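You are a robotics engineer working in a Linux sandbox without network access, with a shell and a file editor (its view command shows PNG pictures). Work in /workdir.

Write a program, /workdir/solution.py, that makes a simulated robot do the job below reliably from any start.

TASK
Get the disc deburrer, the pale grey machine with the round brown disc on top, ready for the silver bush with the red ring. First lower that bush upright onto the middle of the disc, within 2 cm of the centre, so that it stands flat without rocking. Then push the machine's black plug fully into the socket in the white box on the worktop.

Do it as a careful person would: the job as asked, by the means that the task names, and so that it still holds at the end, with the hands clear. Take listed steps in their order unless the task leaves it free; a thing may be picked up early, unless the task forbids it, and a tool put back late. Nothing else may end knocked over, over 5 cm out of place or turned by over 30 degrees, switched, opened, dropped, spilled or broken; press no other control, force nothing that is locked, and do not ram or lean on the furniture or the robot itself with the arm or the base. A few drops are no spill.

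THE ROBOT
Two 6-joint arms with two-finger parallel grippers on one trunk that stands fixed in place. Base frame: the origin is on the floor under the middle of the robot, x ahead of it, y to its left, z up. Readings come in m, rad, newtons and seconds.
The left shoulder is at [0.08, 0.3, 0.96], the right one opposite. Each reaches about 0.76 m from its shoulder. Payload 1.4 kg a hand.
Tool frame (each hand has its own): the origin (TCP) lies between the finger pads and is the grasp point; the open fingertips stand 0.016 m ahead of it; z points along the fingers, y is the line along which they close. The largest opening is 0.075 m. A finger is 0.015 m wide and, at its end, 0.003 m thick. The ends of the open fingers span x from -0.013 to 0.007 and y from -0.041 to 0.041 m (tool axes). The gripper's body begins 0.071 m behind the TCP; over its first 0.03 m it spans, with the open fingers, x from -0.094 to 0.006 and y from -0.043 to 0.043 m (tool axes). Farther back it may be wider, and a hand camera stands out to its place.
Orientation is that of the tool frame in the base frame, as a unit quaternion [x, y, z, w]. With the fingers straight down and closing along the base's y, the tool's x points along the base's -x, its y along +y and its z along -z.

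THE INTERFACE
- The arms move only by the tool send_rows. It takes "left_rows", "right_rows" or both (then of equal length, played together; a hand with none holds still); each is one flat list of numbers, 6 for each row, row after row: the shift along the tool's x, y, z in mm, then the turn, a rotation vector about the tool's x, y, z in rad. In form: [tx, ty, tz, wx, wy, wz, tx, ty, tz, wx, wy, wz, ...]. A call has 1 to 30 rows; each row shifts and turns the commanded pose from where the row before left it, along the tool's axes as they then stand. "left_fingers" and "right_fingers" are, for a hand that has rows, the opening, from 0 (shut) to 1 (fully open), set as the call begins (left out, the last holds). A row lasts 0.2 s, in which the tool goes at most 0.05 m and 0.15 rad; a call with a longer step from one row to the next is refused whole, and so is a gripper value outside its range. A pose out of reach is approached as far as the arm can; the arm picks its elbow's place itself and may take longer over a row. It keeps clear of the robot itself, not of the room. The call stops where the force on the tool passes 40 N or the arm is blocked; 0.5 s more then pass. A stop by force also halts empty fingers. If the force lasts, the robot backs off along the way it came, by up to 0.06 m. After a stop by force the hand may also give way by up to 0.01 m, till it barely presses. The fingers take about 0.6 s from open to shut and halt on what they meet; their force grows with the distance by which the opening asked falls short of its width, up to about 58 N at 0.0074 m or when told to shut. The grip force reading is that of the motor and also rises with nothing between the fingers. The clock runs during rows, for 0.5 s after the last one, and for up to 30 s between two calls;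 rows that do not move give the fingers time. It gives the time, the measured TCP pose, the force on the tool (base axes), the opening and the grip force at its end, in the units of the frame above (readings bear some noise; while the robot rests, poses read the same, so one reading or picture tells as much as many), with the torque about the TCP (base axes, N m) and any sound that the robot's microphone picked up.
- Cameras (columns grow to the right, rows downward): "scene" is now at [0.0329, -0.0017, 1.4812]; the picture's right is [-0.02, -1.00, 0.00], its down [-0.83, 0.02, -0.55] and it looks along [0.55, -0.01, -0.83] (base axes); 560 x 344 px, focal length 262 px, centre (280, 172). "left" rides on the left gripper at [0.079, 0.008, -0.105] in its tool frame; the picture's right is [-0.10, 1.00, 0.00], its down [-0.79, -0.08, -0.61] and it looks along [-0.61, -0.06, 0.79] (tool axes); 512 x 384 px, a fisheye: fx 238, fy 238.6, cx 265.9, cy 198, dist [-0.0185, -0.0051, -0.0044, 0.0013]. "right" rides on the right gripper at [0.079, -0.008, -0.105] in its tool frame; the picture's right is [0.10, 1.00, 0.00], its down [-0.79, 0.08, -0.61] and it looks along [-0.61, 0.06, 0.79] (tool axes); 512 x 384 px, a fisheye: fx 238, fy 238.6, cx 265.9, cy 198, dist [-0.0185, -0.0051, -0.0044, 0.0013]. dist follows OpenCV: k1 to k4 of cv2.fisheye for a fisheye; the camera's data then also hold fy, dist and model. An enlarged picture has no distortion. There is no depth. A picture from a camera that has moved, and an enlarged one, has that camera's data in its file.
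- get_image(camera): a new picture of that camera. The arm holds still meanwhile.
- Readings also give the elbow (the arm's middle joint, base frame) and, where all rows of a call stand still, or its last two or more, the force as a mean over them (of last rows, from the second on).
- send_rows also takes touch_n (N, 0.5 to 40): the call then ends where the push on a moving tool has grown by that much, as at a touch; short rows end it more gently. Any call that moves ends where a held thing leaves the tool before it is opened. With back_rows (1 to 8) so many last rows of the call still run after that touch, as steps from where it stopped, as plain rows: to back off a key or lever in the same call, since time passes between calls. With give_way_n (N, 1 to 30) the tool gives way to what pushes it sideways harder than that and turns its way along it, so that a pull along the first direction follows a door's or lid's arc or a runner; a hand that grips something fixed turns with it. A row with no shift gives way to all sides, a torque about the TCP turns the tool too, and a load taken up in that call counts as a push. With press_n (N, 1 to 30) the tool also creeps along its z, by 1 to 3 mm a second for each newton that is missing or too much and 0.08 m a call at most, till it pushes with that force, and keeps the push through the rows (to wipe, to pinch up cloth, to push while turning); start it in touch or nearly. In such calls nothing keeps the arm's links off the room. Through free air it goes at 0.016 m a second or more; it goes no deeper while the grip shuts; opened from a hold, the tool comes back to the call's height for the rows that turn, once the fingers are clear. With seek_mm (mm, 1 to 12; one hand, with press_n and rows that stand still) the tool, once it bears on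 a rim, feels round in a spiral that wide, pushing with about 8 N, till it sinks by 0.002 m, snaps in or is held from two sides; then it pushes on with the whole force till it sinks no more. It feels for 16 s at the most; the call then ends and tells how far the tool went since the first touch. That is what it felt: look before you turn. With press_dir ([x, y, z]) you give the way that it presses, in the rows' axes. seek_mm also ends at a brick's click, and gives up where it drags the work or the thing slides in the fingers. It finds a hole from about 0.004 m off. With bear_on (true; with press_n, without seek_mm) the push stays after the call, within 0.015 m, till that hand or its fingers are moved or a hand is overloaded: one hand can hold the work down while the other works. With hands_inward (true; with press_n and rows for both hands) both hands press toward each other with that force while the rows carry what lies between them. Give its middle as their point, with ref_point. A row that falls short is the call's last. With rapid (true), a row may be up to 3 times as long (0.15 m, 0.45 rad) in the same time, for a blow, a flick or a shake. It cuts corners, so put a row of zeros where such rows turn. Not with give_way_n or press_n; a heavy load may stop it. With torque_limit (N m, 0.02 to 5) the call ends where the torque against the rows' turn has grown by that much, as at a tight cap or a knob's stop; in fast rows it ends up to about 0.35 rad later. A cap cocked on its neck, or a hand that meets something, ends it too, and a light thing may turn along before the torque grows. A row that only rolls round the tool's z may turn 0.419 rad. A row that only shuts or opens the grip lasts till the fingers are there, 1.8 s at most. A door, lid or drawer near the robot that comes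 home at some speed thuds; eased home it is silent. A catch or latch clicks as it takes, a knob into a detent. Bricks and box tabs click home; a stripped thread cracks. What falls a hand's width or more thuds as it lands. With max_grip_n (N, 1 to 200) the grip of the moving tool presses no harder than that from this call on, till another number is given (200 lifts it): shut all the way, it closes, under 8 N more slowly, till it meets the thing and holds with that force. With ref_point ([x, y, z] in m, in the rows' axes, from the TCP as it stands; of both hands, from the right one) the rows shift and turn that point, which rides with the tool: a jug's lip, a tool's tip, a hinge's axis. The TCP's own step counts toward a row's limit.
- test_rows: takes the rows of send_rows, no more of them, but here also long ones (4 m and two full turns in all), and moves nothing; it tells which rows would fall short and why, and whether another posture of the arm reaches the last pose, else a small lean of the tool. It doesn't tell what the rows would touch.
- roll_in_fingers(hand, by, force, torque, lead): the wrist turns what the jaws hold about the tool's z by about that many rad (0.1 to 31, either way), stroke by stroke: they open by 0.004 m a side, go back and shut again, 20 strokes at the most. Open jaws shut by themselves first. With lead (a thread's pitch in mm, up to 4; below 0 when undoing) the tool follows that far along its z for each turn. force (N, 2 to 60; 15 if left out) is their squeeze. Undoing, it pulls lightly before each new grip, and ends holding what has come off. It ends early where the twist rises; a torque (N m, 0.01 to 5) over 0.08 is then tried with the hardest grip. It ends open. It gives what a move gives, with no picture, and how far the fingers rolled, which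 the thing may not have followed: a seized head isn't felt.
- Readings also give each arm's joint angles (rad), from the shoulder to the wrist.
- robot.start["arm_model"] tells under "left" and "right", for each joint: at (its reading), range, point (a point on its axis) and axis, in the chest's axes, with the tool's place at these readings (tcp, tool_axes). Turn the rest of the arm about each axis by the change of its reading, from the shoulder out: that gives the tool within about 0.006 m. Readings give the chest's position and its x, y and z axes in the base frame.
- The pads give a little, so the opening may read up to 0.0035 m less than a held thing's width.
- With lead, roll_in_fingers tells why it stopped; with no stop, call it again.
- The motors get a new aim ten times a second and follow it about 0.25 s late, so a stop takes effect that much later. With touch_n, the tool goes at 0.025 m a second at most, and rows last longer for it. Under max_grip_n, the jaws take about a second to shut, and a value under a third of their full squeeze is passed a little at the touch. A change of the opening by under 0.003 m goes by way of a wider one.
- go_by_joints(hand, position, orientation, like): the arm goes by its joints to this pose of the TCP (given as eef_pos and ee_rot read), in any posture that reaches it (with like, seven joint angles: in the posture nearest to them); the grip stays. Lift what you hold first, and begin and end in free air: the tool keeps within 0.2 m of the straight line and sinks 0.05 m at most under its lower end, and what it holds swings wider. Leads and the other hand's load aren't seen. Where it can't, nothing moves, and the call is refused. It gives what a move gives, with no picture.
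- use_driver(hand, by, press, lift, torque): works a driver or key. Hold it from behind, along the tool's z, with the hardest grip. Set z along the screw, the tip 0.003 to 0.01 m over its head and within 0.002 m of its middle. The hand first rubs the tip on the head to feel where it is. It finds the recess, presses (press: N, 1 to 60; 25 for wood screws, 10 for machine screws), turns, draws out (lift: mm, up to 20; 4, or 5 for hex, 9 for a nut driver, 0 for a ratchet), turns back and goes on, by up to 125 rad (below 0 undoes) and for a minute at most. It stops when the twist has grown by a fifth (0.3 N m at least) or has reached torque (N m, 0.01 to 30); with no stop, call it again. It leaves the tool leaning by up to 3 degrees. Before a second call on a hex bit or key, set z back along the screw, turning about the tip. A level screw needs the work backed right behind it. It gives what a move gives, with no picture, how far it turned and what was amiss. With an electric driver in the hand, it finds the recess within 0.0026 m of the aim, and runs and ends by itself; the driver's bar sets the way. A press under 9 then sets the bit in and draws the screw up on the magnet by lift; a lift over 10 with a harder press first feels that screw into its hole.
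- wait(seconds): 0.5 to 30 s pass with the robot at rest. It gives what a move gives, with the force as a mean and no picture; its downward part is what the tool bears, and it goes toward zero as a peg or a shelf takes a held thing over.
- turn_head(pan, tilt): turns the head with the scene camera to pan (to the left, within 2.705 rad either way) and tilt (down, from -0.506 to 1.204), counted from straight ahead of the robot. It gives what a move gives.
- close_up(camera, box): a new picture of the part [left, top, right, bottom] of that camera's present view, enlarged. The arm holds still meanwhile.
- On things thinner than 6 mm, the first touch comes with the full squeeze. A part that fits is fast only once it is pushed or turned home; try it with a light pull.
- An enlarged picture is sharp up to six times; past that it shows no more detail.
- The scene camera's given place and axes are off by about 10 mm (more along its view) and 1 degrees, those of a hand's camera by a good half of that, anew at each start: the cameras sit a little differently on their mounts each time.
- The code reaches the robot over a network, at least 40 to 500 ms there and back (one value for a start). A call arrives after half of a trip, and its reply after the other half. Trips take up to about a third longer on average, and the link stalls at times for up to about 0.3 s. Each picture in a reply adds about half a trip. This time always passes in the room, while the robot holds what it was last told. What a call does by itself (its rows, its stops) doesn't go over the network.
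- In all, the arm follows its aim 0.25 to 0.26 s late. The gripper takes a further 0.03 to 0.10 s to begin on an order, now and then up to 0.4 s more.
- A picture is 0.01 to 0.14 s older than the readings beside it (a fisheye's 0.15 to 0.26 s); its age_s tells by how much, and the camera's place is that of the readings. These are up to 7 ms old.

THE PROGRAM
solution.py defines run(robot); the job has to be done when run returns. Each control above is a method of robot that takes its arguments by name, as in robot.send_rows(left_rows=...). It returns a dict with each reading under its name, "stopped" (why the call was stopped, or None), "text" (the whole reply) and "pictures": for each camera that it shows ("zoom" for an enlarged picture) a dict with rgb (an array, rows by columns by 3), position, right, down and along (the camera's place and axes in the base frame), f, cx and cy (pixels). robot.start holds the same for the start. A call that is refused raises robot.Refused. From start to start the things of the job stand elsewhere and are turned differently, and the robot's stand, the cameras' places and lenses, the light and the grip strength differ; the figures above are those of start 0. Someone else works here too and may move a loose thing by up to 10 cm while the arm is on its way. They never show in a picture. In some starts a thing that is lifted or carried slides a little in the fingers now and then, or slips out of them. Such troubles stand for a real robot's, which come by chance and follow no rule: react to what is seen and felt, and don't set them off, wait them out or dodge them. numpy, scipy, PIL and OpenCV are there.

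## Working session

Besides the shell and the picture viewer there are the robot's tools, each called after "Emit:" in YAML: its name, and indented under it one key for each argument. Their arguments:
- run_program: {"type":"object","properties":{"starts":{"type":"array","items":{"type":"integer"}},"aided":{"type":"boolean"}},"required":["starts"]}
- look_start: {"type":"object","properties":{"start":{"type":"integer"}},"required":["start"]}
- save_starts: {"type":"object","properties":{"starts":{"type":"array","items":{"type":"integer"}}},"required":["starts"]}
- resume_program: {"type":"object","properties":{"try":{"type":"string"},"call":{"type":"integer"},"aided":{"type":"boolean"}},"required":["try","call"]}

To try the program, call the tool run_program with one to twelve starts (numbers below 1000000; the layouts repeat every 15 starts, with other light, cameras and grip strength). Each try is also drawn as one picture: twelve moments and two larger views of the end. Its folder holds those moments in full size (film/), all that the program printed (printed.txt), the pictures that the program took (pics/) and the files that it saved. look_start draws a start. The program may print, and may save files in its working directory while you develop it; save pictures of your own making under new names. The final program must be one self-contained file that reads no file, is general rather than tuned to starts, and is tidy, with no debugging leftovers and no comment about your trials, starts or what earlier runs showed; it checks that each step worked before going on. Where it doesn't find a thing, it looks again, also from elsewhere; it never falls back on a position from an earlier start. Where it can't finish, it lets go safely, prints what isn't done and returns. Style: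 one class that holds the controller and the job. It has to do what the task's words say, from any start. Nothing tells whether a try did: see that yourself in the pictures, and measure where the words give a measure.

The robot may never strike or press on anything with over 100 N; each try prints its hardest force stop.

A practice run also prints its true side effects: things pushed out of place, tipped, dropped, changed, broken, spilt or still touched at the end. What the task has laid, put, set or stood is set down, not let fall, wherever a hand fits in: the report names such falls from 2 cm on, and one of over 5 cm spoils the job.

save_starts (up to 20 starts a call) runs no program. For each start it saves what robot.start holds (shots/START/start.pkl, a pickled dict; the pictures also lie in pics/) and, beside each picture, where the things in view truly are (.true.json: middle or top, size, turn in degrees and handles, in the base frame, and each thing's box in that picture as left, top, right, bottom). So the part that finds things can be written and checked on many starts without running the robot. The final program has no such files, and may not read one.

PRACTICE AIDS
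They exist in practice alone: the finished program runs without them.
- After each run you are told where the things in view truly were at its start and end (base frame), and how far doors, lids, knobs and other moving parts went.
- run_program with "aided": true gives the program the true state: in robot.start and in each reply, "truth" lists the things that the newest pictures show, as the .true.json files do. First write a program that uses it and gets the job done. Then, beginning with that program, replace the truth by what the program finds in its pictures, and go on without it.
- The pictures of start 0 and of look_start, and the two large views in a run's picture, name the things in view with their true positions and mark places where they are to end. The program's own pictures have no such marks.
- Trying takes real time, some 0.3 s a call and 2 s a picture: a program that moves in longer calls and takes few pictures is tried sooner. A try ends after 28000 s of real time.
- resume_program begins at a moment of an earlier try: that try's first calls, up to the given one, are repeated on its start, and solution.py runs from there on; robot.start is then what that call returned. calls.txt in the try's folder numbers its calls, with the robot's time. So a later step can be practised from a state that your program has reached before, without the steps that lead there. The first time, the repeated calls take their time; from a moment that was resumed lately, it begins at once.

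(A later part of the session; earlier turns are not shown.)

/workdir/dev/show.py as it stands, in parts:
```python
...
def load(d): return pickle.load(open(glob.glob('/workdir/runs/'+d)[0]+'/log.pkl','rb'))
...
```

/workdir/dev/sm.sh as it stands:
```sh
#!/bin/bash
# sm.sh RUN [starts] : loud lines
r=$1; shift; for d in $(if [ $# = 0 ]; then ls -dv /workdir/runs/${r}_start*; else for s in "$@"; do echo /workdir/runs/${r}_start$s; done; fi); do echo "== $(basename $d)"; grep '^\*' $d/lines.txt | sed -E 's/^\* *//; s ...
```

Emit:
run_program:
  starts: [0,1,2,3,4,6]
  aided: true

```text
start 0: the program ran to its end; ended at 260 s after 137 calls; force stops 0; side effects: none; picture: runs/047_start0/film.png
truly, at the start (base frame, m): red-ringed short bush middle [0.512, 0.123, 0.899], turned 118.0 degrees; abrasive disc middle [0.597, 0.0, 0.961], turned to 0.0 degrees (shut 0.0, open 360.0); disc deburrer plug middle [0.632, -0.117, 0.891], turned -1.0 degrees; socket middle [0.557, -0.147, 0.898], turned 90.0 degrees; reject bin middle [0.64, 0.26, 0.915], turned 90.0 degrees; disc deburrer cord middle [0.642, -0.142, 0.889]; suction head middle [0.595, -0.53, 0.89], turned 90.0 degrees; vent button middle [0.595, -0.53, 0.922], slid to -0.0 (shut 0.0, open 0.003); machined bush middle [0.8, -0.142, 0.902], turned 90.0 degrees; finished part carrier middle [0.8, -0.11, 0.876], turned 90.0 degrees
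truly, at the end (base frame, m): red-ringed short bush middle [0.594, 0.002, 0.995], turned 143.0 degrees; abrasive disc middle [0.597, 0.0, 0.961], turned to -0.0 degrees (shut 0.0, open 360.0); disc deburrer plug middle [0.557, -0.147, 0.912], turned 90.0 degrees; socket middle [0.557, -0.147, 0.898], turned 90.0 degrees; reject bin middle [0.64, 0.26, 0.915], turned 90.0 degrees; vent button middle [0.595, -0.53, 0.922], slid to -0.0 (shut 0.0, open 0.003); disc deburrer cord middle [0.63, -0.134, 0.903]; suction head middle [0.595, -0.53, 0.89], turned 90.0 degrees
truly, parts that move: abrasive disc turns from 0 (shut) to 360 (open) degrees: 0 at the start, 0 to 0 on the way, -0 at the end; vent button slides from 0 (shut) to 3 (open) mm: -0 at the start, -0 to -0 on the way, -0 at the end; parts scale tare button slides from 0 (shut) to 2 (open) mm: -0 at the start, -0 to -0 on the way, -0 at the end

start 1: the program ran to its end; ended at 378 s after 183 calls; force stops 1, the hardest at 40 N; side effects: none; picture: runs/047_start1/film.png
truly, at the start (base frame, m): red-ringed short bush middle [0.561, 0.149, 0.899], turned 23.0 degrees; abrasive disc middle [0.647, 0.0, 0.961], turned to 0.0 degrees (shut 0.0, open 360.0); disc deburrer plug middle [0.68, -0.16, 0.891], turned -9.0 degrees; socket middle [0.607, -0.147, 0.898], turned 90.0 degrees; reject bin middle [0.69, 0.26, 0.915], turned 90.0 degrees; disc deburrer cord middle [0.689, -0.145, 0.889]; suction head middle [0.645, -0.53, 0.89], turned 90.0 degrees; vent button middle [0.645, -0.53, 0.922], slid to -0.0 (shut 0.0, open 0.003)
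truly, at the end (base frame, m): red-ringed short bush middle [0.644, 0.002, 0.995], turned 40.0 degrees; abrasive disc middle [0.647, 0.0, 0.961], turned to -0.1 degrees (shut 0.0, open 360.0); disc deburrer plug middle [0.607, -0.147, 0.912], turned 90.0 degrees; socket middle [0.607, -0.147, 0.898], turned 90.0 degrees; reject bin middle [0.69, 0.26, 0.915], turned 90.0 degrees; disc deburrer cord middle [0.666, -0.12, 0.905]; vent button middle [0.645, -0.53, 0.922], slid to -0.0 (shut 0.0, open 0.003); suction head middle [0.645, -0.53, 0.89], turned 90.0 degrees
truly, parts that move: abrasive disc turns from 0 (shut) to 360 (open) degrees: 0 at the start, -0.1 to 0 on the way, -0.1 at the end; vent button slides from 0 (shut) to 3 (open) mm: -0 at the start, -0 to -0 on the way, -0 at the end; parts scale tare button slides from 0 (shut) to 2 (open) mm: -0 at the start, -0 to -0 on the way, -0 at the end

start 2: the program ran to its end; ended at 56 s after 36 calls; force stops 0; side effects: bush tipped; bush was dropped, not set down; red-ringed short bush was let fall 5 cm into its place; picture: runs/047_start2/film.png
truly, at the start (base frame, m): red-ringed short bush middle [0.558, 0.12, 0.899], turned -127.0 degrees; abrasive disc middle [0.597, 0.0, 0.961], turned to 0.0 degrees (shut 0.0, open 360.0); disc deburrer plug middle [0.666, -0.14, 0.891], turned 35.0 degrees; socket middle [0.557, -0.147, 0.898], turned 90.0 degrees; reject bin middle [0.64, 0.26, 0.915], turned 90.0 degrees; suction head middle [0.595, -0.53, 0.89], turned 90.0 degrees; vent button middle [0.595, -0.53, 0.922], slid to -0.0 (shut 0.0, open 0.003); disc deburrer cord middle [0.667, -0.144, 0.888]; machined bush middle [0.8, -0.142, 0.902], turned 90.0 degrees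; finished part carrier middle [0.8, -0.11, 0.876], turned 90.0 degrees
truly, at the end (base frame, m): red-ringed short bush middle [0.509, 0.119, 0.888], turned -71.0 degrees; abrasive disc middle [0.597, 0.0, 0.961], turned to 0.0 degrees (shut 0.0, open 360.0); disc deburrer plug middle [0.666, -0.14, 0.891], turned 35.0 degrees; socket middle [0.557, -0.147, 0.898], turned 90.0 degrees; reject bin middle [0.64, 0.26, 0.915], turned 90.0 degrees; suction head middle [0.595, -0.53, 0.89], turned 90.0 degrees; vent button middle [0.595, -0.53, 0.922], slid to -0.0 (shut 0.0, open 0.003); disc deburrer cord middle [0.667, -0.144, 0.888]; machined bush middle [0.8, -0.142, 0.902], turned 90.0 degrees; finished part carrier middle [0.8, -0.11, 0.876], turned 90.0 degrees
truly, parts that move: abrasive disc turns from 0 (shut) to 360 (open) degrees: 0 at the start, 0 to 0 on the way, 0 at the end; vent button slides from 0 (shut) to 3 (open) mm: -0 at the start, -0 to -0 on the way, -0 at the end
the bush is not to be seen

start 3: the program ran to its end; ended at 630 s after 322 calls; force stops 1, the hardest at 40 N; side effects: none; picture: runs/047_start3/film.png
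truly, at the start (base frame, m): red-ringed short bush middle [0.515, 0.207, 0.899], turned -164.0 degrees; abrasive disc middle [0.597, 0.05, 0.961], turned to 0.0 degrees (shut 0.0, open 360.0); disc deburrer plug middle [0.651, -0.085, 0.891], turned 25.0 degrees; socket middle [0.557, -0.097, 0.898], turned 90.0 degrees; reject bin middle [0.64, 0.31, 0.915], turned 90.0 degrees; suction head middle [0.595, -0.48, 0.89], turned 90.0 degrees; vent button middle [0.595, -0.48, 0.922], slid to -0.0 (shut 0.0, open 0.003); disc deburrer cord middle [0.653, -0.094, 0.887]; black nest plate middle [0.499, -0.687, 0.8], turned 90.0 degrees
truly, at the end (base frame, m): red-ringed short bush middle [0.59, 0.053, 0.995], turned -179.0 degrees; abrasive disc middle [0.597, 0.05, 0.961], turned to 0.2 degrees (shut 0.0, open 360.0); disc deburrer plug middle [0.557, -0.097, 0.912], turned 90.0 degrees; socket middle [0.557, -0.097, 0.898], turned 90.0 degrees; reject bin middle [0.64, 0.31, 0.915], turned 90.0 degrees; vent button middle [0.595, -0.48, 0.922], slid to -0.0 (shut 0.0, open 0.003); suction head middle [0.595, -0.48, 0.89], turned 90.0 degrees; disc deburrer cord middle [0.621, -0.081, 0.894]
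truly, parts that move: abrasive disc turns from 0 (shut) to 360 (open) degrees: 0 at the start, 0 to 0.2 on the way, 0.2 at the end; vent button slides from 0 (shut) to 3 (open) mm: -0 at the start, -0 to -0 on the way, -0 at the end; parts scale tare button slides from 0 (shut) to 2 (open) mm: -0 at the start, -0 to -0 on the way, -0 at the end

start 4: the program ran to its end; ended at 249 s after 139 calls; force stops 0; side effects: none; picture: runs/047_start4/film.png
truly, at the start (base frame, m): red-ringed short bush middle [0.515, 0.197, 0.899], turned 65.0 degrees; abrasive disc middle [0.597, 0.05, 0.961], turned to 0.0 degrees (shut 0.0, open 360.0); disc deburrer plug middle [0.646, -0.088, 0.891], turned 89.0 degrees; socket middle [0.557, -0.097, 0.898], turned 90.0 degrees; reject bin middle [0.64, 0.31, 0.915], turned 90.0 degrees; suction head middle [0.595, -0.48, 0.89], turned 90.0 degrees; vent button middle [0.595, -0.48, 0.922], slid to -0.0 (shut 0.0, open 0.003); disc deburrer cord middle [0.66, -0.081, 0.886]; black nest plate middle [0.499, -0.687, 0.8], turned 90.0 degrees
truly, at the end (base frame, m): red-ringed short bush middle [0.593, 0.052, 0.995], turned 60.0 degrees; abrasive disc middle [0.597, 0.05, 0.961], turned to -0.1 degrees (shut 0.0, open 360.0); disc deburrer plug middle [0.557, -0.097, 0.912], turned 90.0 degrees; socket middle [0.557, -0.097, 0.898], turned 90.0 degrees; reject bin middle [0.64, 0.31, 0.915], turned 90.0 degrees; vent button middle [0.595, -0.48, 0.922], slid to -0.0 (shut 0.0, open 0.003); suction head middle [0.595, -0.48, 0.89], turned 90.0 degrees; disc deburrer cord middle [0.618, -0.081, 0.894]
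truly, parts that move: abrasive disc turns from 0 (shut) to 360 (open) degrees: 0 at the start, -0.1 to 0 on the way, -0.1 at the end; vent button slides from 0 (shut) to 3 (open) mm: -0 at the start, -0 to -0 on the way, -0 at the end; parts scale tare button slides from 0 (shut) to 2 (open) mm: -0 at the start, -0 to -0 on the way, -0 at the end

start 6: the program ran to its end; ended at 286 s after 140 calls; force stops 0; side effects: none; picture: runs/047_start6/film.png
truly, at the start (base frame, m): red-ringed short bush middle [0.577, 0.139, 0.899], turned 96.0 degrees; abrasive disc middle [0.597, 0.0, 0.961], turned to 0.0 degrees (shut 0.0, open 360.0); disc deburrer plug middle [0.652, -0.14, 0.891], turned 154.0 degrees; socket middle [0.557, -0.147, 0.898], turned 90.0 degrees; reject bin middle [0.64, 0.26, 0.915], turned 90.0 degrees; suction head middle [0.595, -0.53, 0.89], turned 90.0 degrees; vent button middle [0.595, -0.53, 0.922], slid to -0.0 (shut 0.0, open 0.003); disc deburrer cord middle [0.656, -0.115, 0.887]; machined bush middle [0.8, -0.142, 0.902], turned 90.0 degrees; finished part carrier middle [0.8, -0.11, 0.876], turned 90.0 degrees
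truly, at the end (base frame, m): red-ringed short bush middle [0.595, 0.002, 0.995], turned 77.0 degrees; abrasive disc middle [0.597, 0.0, 0.961], turned to 1.4 degrees (shut 0.0, open 360.0); disc deburrer plug middle [0.557, -0.147, 0.912], turned 90.0 degrees; socket middle [0.557, -0.147, 0.898], turned 90.0 degrees; reject bin middle [0.64, 0.26, 0.915], turned 90.0 degrees; disc deburrer cord middle [0.62, -0.131, 0.894]; vent button middle [0.595, -0.53, 0.922], slid to -0.0 (shut 0.0, open 0.003); suction head middle [0.595, -0.53, 0.89], turned 90.0 degrees; machined bush middle [0.8, -0.142, 0.902], turned 90.0 degrees
truly, parts that move: abrasive disc turns from 0 (shut) to 360 (open) degrees: 0 at the start, 0 to 1.4 on the way, 1.4 at the end; vent button slides from 0 (shut) to 3 (open) mm: -0 at the start, -0 to -0 on the way, -0 at the end; parts scale tare button slides from 0 (shut) to 2 (open) mm: -0 at the start, -0 to -0 on the way, -0 at the end
```

```bash
cd /workdir/dev; bash sm.sh 047 0 1 3; cat ../runs/047_start2/lines.txt | cut -c1-170
```

```text
== 047_start0
13 bush from head [-85.7 122.8 -97.7] T [-85 123 29] yaw 118 tilt 0
13 plan bush 0.15 [-55] 55
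54 bush from head [-1.6 1.7 -0.5] T [-3 2 125] yaw 143 tilt 0
65 plan e -89 swivel 90 lean 45 h -3 yaw 12 roll -10 az 14 open 61 cost 1.98 [-22.1 0 8.2] 24485
70 plan e -88 swivel 90 lean 45 h -6 yaw 12 roll -10 az 14 open 61 cost 1.83 [-22.2 0 5.2] 24469
87 width 39.3 for 39.4 T [74 32 -17] yaw 14 tilt 10
90 seating 0.42
104 aimed [0.3 -0.7 2 ] T [-1 0 23] yaw 91 tilt 4
113 pushed [0.1 -3.7 -6.7] sunk 8.2 T [-1 -1 15] yaw 90 tilt 3
114 open T [-1 -1 15] yaw 90 tilt 3
119 sunk 8.0
127 tip [-0.9 0.7 27.9] T [0 0 8] yaw 90 tilt 1
128 right False the arm was blocked ['heard: snap']
128 pressed [2.2, 1.5, 4.1] [1.4 3.3 25.9] T [0 0 3] yaw 90 tilt 0
130 open T [0 0 3] yaw 90 tilt 0
135 sunk 21.1
135 DONE T [0 0 3] yaw 90 tilt 0
== 047_start1
13 bush from head [-81 153.3 -97.8] T [-86 149 29] yaw 23 tilt 0
13 plan bush 0.11 [0] 65
28 left False the held thing left the tool; the commanded pose is no []
28 failed 0 T [-84 130 29] yaw 35 tilt 0
34 bush from head [-79.4 133.7 -97.9] T [-84 130 29] yaw 35 tilt 0
34 plan bush 0.16 [-25] 65
46 left False the held thing left the tool; the commanded pose is no []
46 failed 0 T [-83 132 29] yaw 36 tilt 0
52 bush from head [-77.6 135.7 -97.9] T [-83 132 29] yaw 36 tilt 0
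52 plan bush 0.15 [-25] 65
95 bush from head [-2 2.1 0.2] T [-3 2 125] yaw 40 tilt 0
106 plan e -98 swivel 90 lean 45 h -0 yaw 0 roll 5 az -8 open 53 cost 3.96 [-21.9 0 11.2] 22609
111 plan e -98 swivel 90 lean 45 h -0 yaw 0 roll 5 az -9 open 53 cost 3.81 [-21.9 0 11.2] 22621
126 width 40.2 for 39.4 T [73 -7 -15] yaw -8 tilt 0
129 seating 2.58
147 aimed [0.6 -0.2 4.8] T [-3 0 26] yaw 89 tilt 10
156 pushed [0.8 -1.6 -4.7] sunk 5.2 T [-3 -1 17] yaw 90 tilt 9
157 open T [-1 -1 17] yaw 89 tilt 4
163 sunk 5.5
172 tip [-3 2 24.7] T [0 0 8] yaw 90 tilt 1
173 right False the force on the tool passed its limit at 40 N (the re ['heard: snap']
173 pressed [-1.8, -0.4, 1.2] [4.8 4.6 26.4] T [0 0 3] yaw 90 tilt 0
175 open T [0 0 3] yaw 90 tilt 0
180 sunk 21.1
180 DONE T [0 0 3] yaw 90 tilt 0
== 047_start3
13 bush from head [-78.3 158 -97.8] T [-82 157 29] yaw -164 tilt 0
13 plan bush 0.07 [5] 50
46 left False None ["left hand out of reach, approached as far as the arm can: row 1 (row 1: the arm can't take"]
51 bush from head [-5.1 3.4 -1.1] T [-7 3 125] yaw -179 tilt 0
62 plan e -62 swivel 90 lean 45 h -3 yaw 0 roll -5 az 27 open 53 cost 1.53 [-22.1 0 8.2] 25921
69 open T [94 12 -18] yaw 25 tilt 0
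79 sunk -0.0
79 plan e -63 swivel 90 lean 45 h -3 yaw 0 roll -5 az 26 open 53 cost 1.94 [-22.1 0 8.2] 25435
84 plan e -64 swivel 90 lean 45 h -6 yaw 0 roll 0 az 25 open 51 cost 1.79 [-22.2 0 5.2] 25416
97 width 39.4 for 39.4 T [95 14 -18] yaw 25 tilt 2
100 seating 0.93
118 aimed [0.2 0.3 4.4] T [0 -9 28] yaw 87 tilt 8
127 pushed [4.6 -0.1 -1.3] sunk 0 T [3 -10 22] yaw 86 tilt 6
139 aimed [-3.5 2.9 3.6] T [-5 -7 26] yaw 87 tilt 6
148 pushed [0.6 5 -1.5] sunk -0.1 T [-1 -7 22] yaw 87 tilt 6
161 aimed [-3.5 3.3 0.9] T [-6 -10 23] yaw 88 tilt 6
170 pushed [-0.3 2.5 -1.6] sunk 0.9 T [-1 -10 22] yaw 87 tilt 6
181 aimed [-4.3 5.3 4.1] T [-6 -8 27] yaw 88 tilt 6
190 pushed [-1.8 7.4 -1.6] sunk -0.5 T [-3 -7 22] yaw 87 tilt 5
200 aimed [-1.9 3.7 5.1] T [-5 -10 27] yaw 88 tilt 6
209 pushed [1.2 2.5 -1.8] sunk 1.1 T [0 -11 22] yaw 88 tilt 6
219 aimed [-3.4 6.1 1.8] T [-4 -8 26] yaw 88 tilt 6
228 pushed [-1.1 5.3 -2 ] sunk 0.4 T [-3 -9 22] yaw 87 tilt 6
236 stand T [84 6 -15] yaw 26 tilt 2
237 open T [72 -10 -14] yaw 62 tilt 16
247 sunk -0.0
247 plan e -38 swivel 48 lean 35 h -8 yaw 0 roll 0 az 10 open 65 cost 1.38 [-0.4 0.4 4.8] 27381
253 plan e -41 swivel 48 lean 35 h -8 yaw 0 roll 0 az 6 open 65 cost 1.24 [-0.4 0.4 4.8] 26489
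267 width 53 for 53 T [71 -13 -14] yaw 48 tilt 27
270 seating 0.34
289 aimed [-0 -0.3 3.2] T [2 1 24] yaw 89 tilt 2
297 pushed [-3 -3.2 -11.8] sunk 14.4 T [0 0 9] yaw 89 tilt 1
298 open T [0 0 9] yaw 90 tilt 1
303 sunk 14.4
311 tip [-0.6 -0.5 28.1] T [0 0 8] yaw 90 tilt 1
312 right False the force on the tool passed its limit at 40 N (the re ['heard: snap']
312 pressed [-7.9, -1.4, -1.8] [1.5 0.8 25.2] T [0 0 3] yaw 90 tilt 0
314 open T [0 0 3] yaw 90 tilt 0
319 sunk 21.0
319 DONE T [0 0 3] yaw 90 tilt 0
  12  12.8 bearings left True 0.80 1.00 [ 1.4 -4.9  3.6  0.6  1.8 -0.3]
* 13  12.8 bush from head [-40.1 117.9 -96.7] TRUE [-39. 120.  29.] yaw -127.0 tilt 0
* 13  12.8 plan bush 0.47 [-70] 55
  16  21.5 settle left True 1 [-1.4 -0.6  0.1  0.4  0.   0. ] lead [ 1.8  1.6 -2.7 -0.4  0.3 -0.2]
  18  22.6 bush shift [ 3.4 10.   3.5] tilt 2.7 TRUE [-39. 120.  29.] yaw -127.0 tilt 0
  21  26.4 settle left True 2 [-0.7 -0.  -1.2 -0.  -0.   0. ] lead [ 0.3  1.5 -5.5 -0.3  0.7 -0. ]
  23  27.6 bush shift [-0.5  0.2 -0.1] tilt 2.6 TRUE [-39. 120.  29.] yaw -127.0 tilt 0
  23  27.6 settle left True 0 [-0.2 -0.1 -1.2 -0.  -0.   0. ] lead [ 0.3  1.4 -5.4 -0.3  0.7 -0. ]
* 25  32.6 SEND left False stopped in row 12 (left hand): the held thing left the tool; the commanded pose is no []
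* 25  32.6 failed 0.0 TRUE [-88. 119.  18.] yaw -71.0 tilt 90
  32  54.2 bearings left True 0.82 1.00 [-0.2 -0.1 -0.3 -0.   0.1 -0.1]
* 36  54.2 GAVE UP the bush is not to be seen
```

View /workdir/runs/047_start2/film.png

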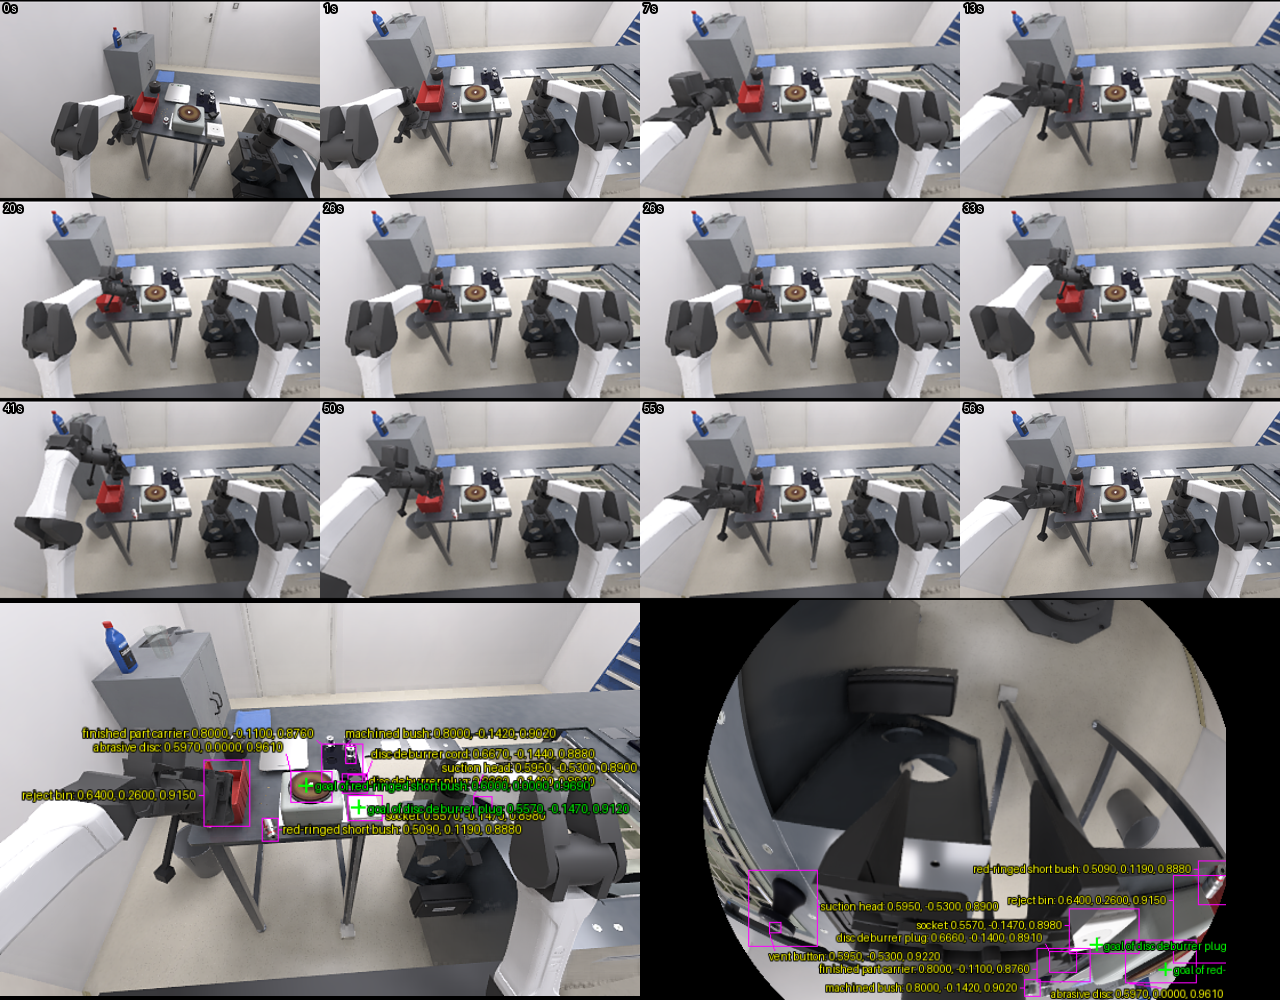

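```bash
cd /workdir/dev; sed -n 1,40p ../runs/047_start1/lines.txt | cut -c1-150; sed -n 20,30p ../runs/047_start2/calls.txt | cut -c1-260; cat show.py
```

```text
  12  17.8 bearings left True 0.80 1.00 [10.9  6.3 12.1  1.4 -0.1  1. ]
* 13  17.8 bush from head [-81.  153.3 -97.8] TRUE [-86. 149.  29.] yaw 23.0 tilt 0
* 13  17.8 plan bush 0.11 [0] 65
  19  30.3 settle left False 4 [-1.6 -0.3 -4.1  0.2  0.4  0. ] lead [ 2.3 -1.6  0.8 -0.3 -0.1  0. ]
  21  31.8 bush shift [5.8 8.1 3. ] tilt 2.2 TRUE [-86. 149.  29.] yaw 23.0 tilt 0
  24  37.2 settle left True 2 [-0.2  0.3  0.1  0.1 -0.1 -0.1] lead [-1.2  0.9 -6.6  0.3  0.9 -0.1]
  26  38.7 bush shift [-1.   1.4 -0.5] tilt 2.0 TRUE [-86. 149.  29.] yaw 23.0 tilt 0
  26  38.7 settle left True 0 [ 0.8 -1.   0.5  0.1 -0.1 -0.1] lead [-1.1  0.8 -6.5  0.3  0.9 -0.1]
* 28  44.9 SEND left False stopped in row 12 (left hand): the held thing left the tool; the commanded pose is no []
* 28  44.9 failed 0.0 TRUE [-84. 130.  29.] yaw 35.0 tilt 0
  33  55.5 bearings left True 0.83 1.00 [-1.1 -1.1 -0.5 -0.   0.  -0.3]
* 34  55.5 bush from head [-79.4 133.7 -97.9] TRUE [-84. 130.  29.] yaw 35.0 tilt 0
* 34  55.5 plan bush 0.16 [-25] 65
  37  64.0 settle left True 1 [ 0.1  1.   0.4 -0.1  0.2  0. ] lead [ 0.5 -3.  -4.5 -0.2  0.2  0. ]
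  39  65.5 bush shift [4.  6.3 4. ] tilt 1.7 TRUE [-84. 130.  29.] yaw 35.0 tilt 0
  41  69.5 settle left True 1 [-0.2 -0.2  1.   0.   0.1  0.1] lead [ 0.2 -0.1 -4.5  0.3 -0.1 -0.4]
  43  71.0 bush shift [-0.5  1.8 -0.3] tilt 2.8 TRUE [-84. 130.  29.] yaw 35.0 tilt 0
  44  73.4 settle left True 1 [-0.6 -0.7 -0.7  0.2 -0.1 -0.3] lead [ 0.8  0.6 -3.4  0.1  0.  -0. ]
* 46  78.5 SEND left False stopped in row 12 (left hand): the held thing left the tool; the commanded pose is no []
* 46  78.5 failed 0.0 TRUE [-83. 132.  29.] yaw 36.0 tilt 0
  51  88.6 bearings left True 0.81 1.00 [-0.4  0.1 -0.3 -0.   0.  -0.1]
* 52  88.6 bush from head [-77.6 135.7 -97.9] TRUE [-83. 132.  29.] yaw 36.0 tilt 0
* 52  88.6 plan bush 0.15 [-25] 65
  55  97.1 settle left True 1 [-0.5  0.6  0.1  0.1 -0.  -0.2] lead [ 0.1 -2.9 -2.7 -0.3  0.   0.2]
  57  98.7 bush shift [4.5 5.5 3.4] tilt 2.3 TRUE [-83. 132.  29.] yaw 36.0 tilt 0
  59 102.7 settle left True 1 [-0.8  0.2 -1.5 -0.2  0.3 -0.1] lead [ 2.6  0.4 -0.8  0.3 -0.4  0.2]
  61 104.2 bush shift [-1.1  2.7  0.1] tilt 2.9 TRUE [-83. 132.  29.] yaw 36.0 tilt 0
  67 113.3 settle left True 6 [-0.2  0.4 -0.5  0.1  0.3  0.1] lead [ 4.2 -1.2 13.3 -0.4 -1.7 -0.1]
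  71 120.7 in hand [-2.2  2.1  0.3  1.7  2.6  0.1] 0.0249 TRUE [-71. 130. 169.] yaw 36.0 tilt 4
  73 128.7 settle left False 1 [-0.1  0.9 16.4 -0.4 -0.7 -0.1] lead [ 3.2 -3.9  7.3 -0.7 -1.3  0.4]
  75 130.3 bearings left True 0.76 0.76 [ -9.4 -11.8  -3.9  -1.5  -0.1   0.3]
  76 130.3 in hand [ 2.1 -0.7  0.3 -1.3 -3.1  0.2] 0.0249 TRUE [ -8. -12. 163.] yaw 41.0 tilt 4
  80 141.1 settle left False 3 [ 1.  -0.3 -6.5  0.3  0.6  0.1] lead [ 4.1 -0.1 25.8 -1.7 -3.4  0.3]
  82 142.7 bearings left True 0.78 0.77 [-0.7 -2.8 -0.5 -0.1  0.2  0.2]
  85 147.9 settle left True 3 [ 0.3 -0.4  0.9 -0.2 -0.3  0.2] lead [ 4.3  0.3 31.5 -1.7 -3.9 -0.2]
  85 147.9 low TRUE [  0.   0. 130.] yaw 41.0 tilt 0 [6.2, -2.3, -0.8]
  86 152.0 down [-3.8  2.4 -2.3  0.2  0.4 -0.4] [0.2, -0.3, 1.8]
  89 155.2 down TRUE [ -3.   2. 125.] yaw 40.0 tilt 1
  94 166.8 bearings left True 0.75 1.00 [-1.   4.7  1.8  0.4 -0.   0.2]
* 95 166.8 bush from head [-2.   2.1  0.2] TRUE [ -3.   2. 125.] yaw 40.0 tilt 0
20 25.4 s send_rows
21 26.4 s send_rows
22 27.6 s wait
23 27.6 s close_up
24 29.7 s send_rows
25 32.6 s send_rows
26 34.8 s send_rows
27 41.3 s send_rows
28 43.3 s send_rows
29 49.9 s send_rows
30 52.6 s send_rows
# show.py run_dir [fn substr] [first:last] : tiles the logged fits
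exec(open('/workdir/dev/dv.py').read())
import glob
SH=dict(find_socket='socket_outline',find_machine='machine_outline',find_bush='bush_outline',find_plug='plug_outline',find_held_plug='held_outline')
def load(d): return pickle.load(open(glob.glob('/workdir/runs/'+d)[0]+'/log.pkl','rb'))
def camof(L,e):
    c=e['cam']; R=axes(c['pose'])
    cam=camera(dict(rgb=L['pics'][e['pic']],right=R[:,0],down=R[:,1],along=R[:,2],position=at(c['pose']),f=c['f'],cx=c['centre'][0],cy=c['centre'][1])); cam['screens']=c['screens']; return cam
def picture(L,k,size=360,marks=True):
    rgb=L['pics'][k]; im=gam(rgb,0.7).copy(); txt=''
    for e in L['log']:
        if e['pic']!=k: continue
        o=e['out']; o=o[0][0] if isinstance(o,tuple) else o
        txt=txt or '%d t%.0f %s'%(k,e['t'],e['tag'])
        if o and o['pose'] is not None:
            txt+=' %s%.2f'%(e['fn'][5],o['score'])
            _,uv,_,_,_,w,_=seen_as(camof(L,e),globals()[SH[e['fn']]],o['pose'])
            for q in uv[w>0]*marks: cv2.circle(im,tuple(int(round(x*16)) for x in q),16,(0,255,0) if e['fn'] in('find_socket','find_machine') else (255,0,255),-1,cv2.LINE_AA,4)
    if rgb.shape[0]!=344: im=im[::-1,::-1]
    im=cv2.resize(im,None,fx=size/im.shape[1],fy=size/im.shape[1],interpolation=cv2.INTER_AREA).copy()
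    cv2.putText(im,txt,(3,14),0,0.45,(0,0,0),3); cv2.putText(im,txt,(3,14),0,0.45,(255,255,0),1)
    return im
if __name__=='__main__':
    ims=[]; size=int(sys.argv[1])
    for spec in sys.argv[2:]:
        d,_,sel=spec.partition('@'); L=load(d); ks=list(range(len(L['pics'])))
        if sel: ks=eval('ks[%s]'%sel) if ':' in sel else [ks[int(i)] for i in sel.split(',')]
        ims+=[picture(L,k,size) for k in ks]
    tile(ims,max(1,min(len(ims),1300//size)),'/workdir/dev/t.png')
```

```bash
cd /workdir/dev; sed -n '/^\* 62/,/^\*148/p' ../runs/047_start3/lines.txt | cut -c1-150; python3 - <<'E'
import pickle
L=pickle.load(open('/workdir/runs/047_start3/log.pkl','rb'))
print([(e['pic'],e['fn'][5:9],e['tag'],round(e['t'])) for e in L['log']][14:50])
E
```

```text
* 62  98.8 plan e -62 swivel 90 lean 45 h -3 yaw 0 roll -5 az 27 open 53 gap 7.8 short 0.0 seat 0.54 cost 1.53 [-22.1   0.    8.2] 25921
  65 114.9 settle right True 1 [ 1.1 -0.7  1.8  0.  -0.2 -0. ] lead [-1.   2.1 -6.3 -0.2  0.7 -0.1]
  67 116.3 bearings right True 0.74 1.00 [-5.5 -1.6 -9.  -0.1  0.4 -0.3]
  68 116.3 plug hover 0.54 0.80 w17 [ 94.   10.8 -18.9] yaw 27 tilt 4 TRUE [ 94.  12. -18.] yaw 25.0 tilt 0
* 69 122.5 open TRUE [ 94.  12. -18.] yaw 25.0 tilt 0
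  73 130.9 bearings right True 0.76 0.51 [ 1.7  3.7 -1.1  0.4 -0.7 -0.2]
  74 130.9 plug left 0.30 0.08 w3 [ 2.5 -1.5 13.3] yaw 89 tilt 5 TRUE [ 94.  12. -18.] yaw 25.0 tilt 0
  77 141.4 bearings right True 0.63 0.60 [-0.6  1.8  3.4  0.2 -0.2  0.1]
  78 141.4 plug head 0.77 0.84 w39 [ 94.8  10.6 -18. ] yaw 23 tilt 3 TRUE [ 94.  12. -18.] yaw 25.0 tilt 0
  79 141.4 plug head2 0.66 0.84 w29 [ 95.2  10.8 -18. ] yaw 26 tilt 5 TRUE [ 94.  12. -18.] yaw 25.0 tilt 0
* 79 141.4 sunk -0.0
* 79 141.4 plan e -63 swivel 90 lean 45 h -3 yaw 0 roll -5 az 26 open 53 gap 7.0 short 0.0 seat 0.94 cost 1.94 [-22.1   0.    8.2] 25435
  81 155.7 settle right True 0 [-0.9 -1.   3.   0.  -0.1  0.2] lead [ 2.   1.6 -4.4  0.   0.1 -0.3]
  83 158.4 bearings right True 0.75 0.99 [-0.9 -5.3 -3.2 -0.5  0.5 -0.2]
  84 158.4 plug hover 0.65 0.85 w28 [ 95.7  11.3 -18.5] yaw 25 tilt 4 TRUE [ 94.  12. -18.] yaw 25.0 tilt 0
* 84 158.4 plan e -64 swivel 90 lean 45 h -6 yaw 0 roll 0 az 25 open 51 gap 3.8 short 0.0 seat 1.07 cost 1.79 [-22.2   0.    5.2] 25416
  87 170.8 settle right True 2 [-0.4  0.1  2.   0.1  0.4 -0.3] lead [ -1.    1.1 -10.3  -0.7   0.5   0.5]
  89 172.4 bearings right True 0.75 1.00 [ 0.9 -0.3  0.6  0.1 -0.1 -0.1]
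  90 172.4 plug low 0.65 0.86 w22 [ 95.7  10.2 -18.8] yaw 25 tilt 3 TRUE [ 94.  12. -18.] yaw 25.0 tilt 0
  92 178.1 settle right True 2 [-1.2  0.4 -1.6 -0.3  0.3 -0.1] lead [-0.1 -0.5 -7.9 -0.1  0.3  0.6]
  94 180.7 settle right True 2 [ 0.4  0.5  1.1 -0.  -0.3  0.3] lead [-0.8 -0.9 -9.8 -0.1  0.7  0.2]
  94 180.7 at TRUE [ 95.  12. -18.] yaw 27.0 tilt 5
* 97 184.4 width 39.4 for 39.4 TRUE [ 95.  14. -18.] yaw 25.0 tilt 2
 100 189.8 plug lifted 0.79 0.95 w29 [92.1 13.6  7. ] yaw 25 tilt 3 TRUE [87. 14.  7.] yaw 25.0 tilt 4
 100 189.8 held [-2.   0.8  2.9 -0.5 -0.3  0.6] 0.0394
*100 189.8 seating 0.93
 107 210.7 settle right True 2 [-0.5 -0.8  0.6 -0.2 -0.2  0.1] lead [-5.7  0.6 10.7  1.6  0.9  0.1]
 109 212.7 bearings right True 0.81 1.00 [-8.4  2.7 -4.8 -0.5  0.4  0.4]
 110 212.7 plug over 0.70 0.89 w27 [-8.4  3.6 27.9] yaw 89 tilt 6 TRUE [-9. -5. 30.] yaw 87.0 tilt 7
 110 212.7 held [-1.1 -2.6  2.3  0.1 -0.6  0. ] 0.0394
 112 217.0 settle right True 2 [-1.1 -0.1  0.5  0.1  0.5 -0.1] lead [-4.4 -1.5  8.4  1.2  0.4  0.1]
 114 218.6 bearings right True 0.77 1.00 [-0.5  0.5  0.2 -0.1 -0.2 -0.1]
 115 218.6 plug aim 0.81 0.85 w30 [-6.4 -1.1 26.3] yaw 88 tilt 6 TRUE [-5. -9. 28.] yaw 87.0 tilt 7
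 115 218.6 held [ 0.4  2.6 -0.7  0.1 -0.4  0.2] 0.0394
 118 223.7 settle right True 3 [ 0.2  0.2  1.2  0.3  0.  -0. ] lead [-1.3 -0.9  5.1  0.6 -0.1  0. ]
*118 223.7 aimed [0.2 0.3 4.4] TRUE [ 0. -9. 28.] yaw 87.0 tilt 8
 126 244.1 bearings right True 0.68 1.00 [ 3.4 -1.6  1.9  0.  -0.5 -0.3]
 127 244.1 plug pushed 0.75 0.90 w27 [ 2.  -0.7 19.4] yaw 88 tilt 7 TRUE [  3. -10.  22.] yaw 86.0 tilt 6
 127 244.1 held [-0.5 -0.2  0.8  0.1  1.4 -0.8] 0.0394
*127 244.1 pushed [ 4.6 -0.1 -1.3] sunk 0.0 TRUE [  3. -10.  22.] yaw 86.0 tilt 6
 132 253.3 settle right True 3 [-0.1  0.3  1.9 -0.2 -0.2  0. ] lead [-5.1  2.2 10.8  1.  -0.   0.4]
 134 254.8 bearings right True 0.80 0.71 [-1.1 -0.8 -1.1 -0.2  0.3 -0.2]
 135 254.8 plug aim 0.78 0.86 w29 [-6.1  2.7 26.9] yaw 88 tilt 6 TRUE [-5. -7. 29.] yaw 87.0 tilt 6
 135 254.8 held [-0.5 -0.3  0.4 -0.  -0.8  0.6] 0.0394
 139 261.6 settle right True 4 [-0.4 -0.3  0.5  0.2  0.  -0.1] lead [-2.6  2.  10.6  0.6 -0.7  0.6]
*139 261.6 aimed [-3.5  2.9  3.6] TRUE [-5. -7. 26.] yaw 87.0 tilt 6
 147 281.1 bearings right True 0.56 1.00 [ 2.3  0.9  1.8  0.2 -0.3 -0.1]
 148 281.1 plug pushed 0.72 0.91 w26 [-1.9  4.5 19.3] yaw 88 tilt 7 TRUE [-1. -7. 22.] yaw 87.0 tilt 6
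 148 281.1 held [-0.7 -0.3  1.5  0.2  1.  -0.1] 0.0394
*148 281.1 pushed [ 0.6  5.  -1.5] sunk -0.1 TRUE [-1. -7. 22.] yaw 87.0 tilt 6
[(14, 'sock', 'aside', 99), (15, 'plug', 'head', 99), (16, 'plug', 'head2', 99), (17, 'sock', 'hover', 116), (18, 'plug', 'hover', 116), (19, 'sock', 'left', 131), (20, 'plug', 'left', 131), (21, 'sock', 'aside', 141), (22, 'plug', 'head', 141), (23, 'plug', 'head2', 141), (24, 'sock', 'hover', 158), (25, 'plug', 'hover', 158), (26, 'sock', 'low', 172), (27, 'plug', 'low', 172), (28, '', 'at', 182), (29, 'plug', 'lifted', 190), (30, 'sock', 'over', 213), (31, 'plug', 'over', 213), (32, 'sock', 'aim', 219), (33, 'plug', 'aim', 219), (34, '', 'aimed', 224), (35, 'sock', 'pushed', 244), (36, 'plug', 'pushed', 244), (37, 'sock', 'aim', 255), (38, 'plug', 'aim', 255), (39, '', 'aimed', 262), (40, 'sock', 'pushed', 281), (41, 'plug', 'pushed', 281), (42, 'sock', 'aim', 293), (43, 'plug', 'aim', 293), (44, '', 'aimed', 301), (45, 'sock', 'pushed', 321), (46, 'plug', 'pushed', 321), (47, 'sock', 'aim', 335), (48, 'plug', 'aim', 335), (49, '', 'aimed', 338)]
```

```bash
cd /workdir/dev; python3 show.py 430 '047_start3@32,33,34,35,36,39'
```

```text
(no output)
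```

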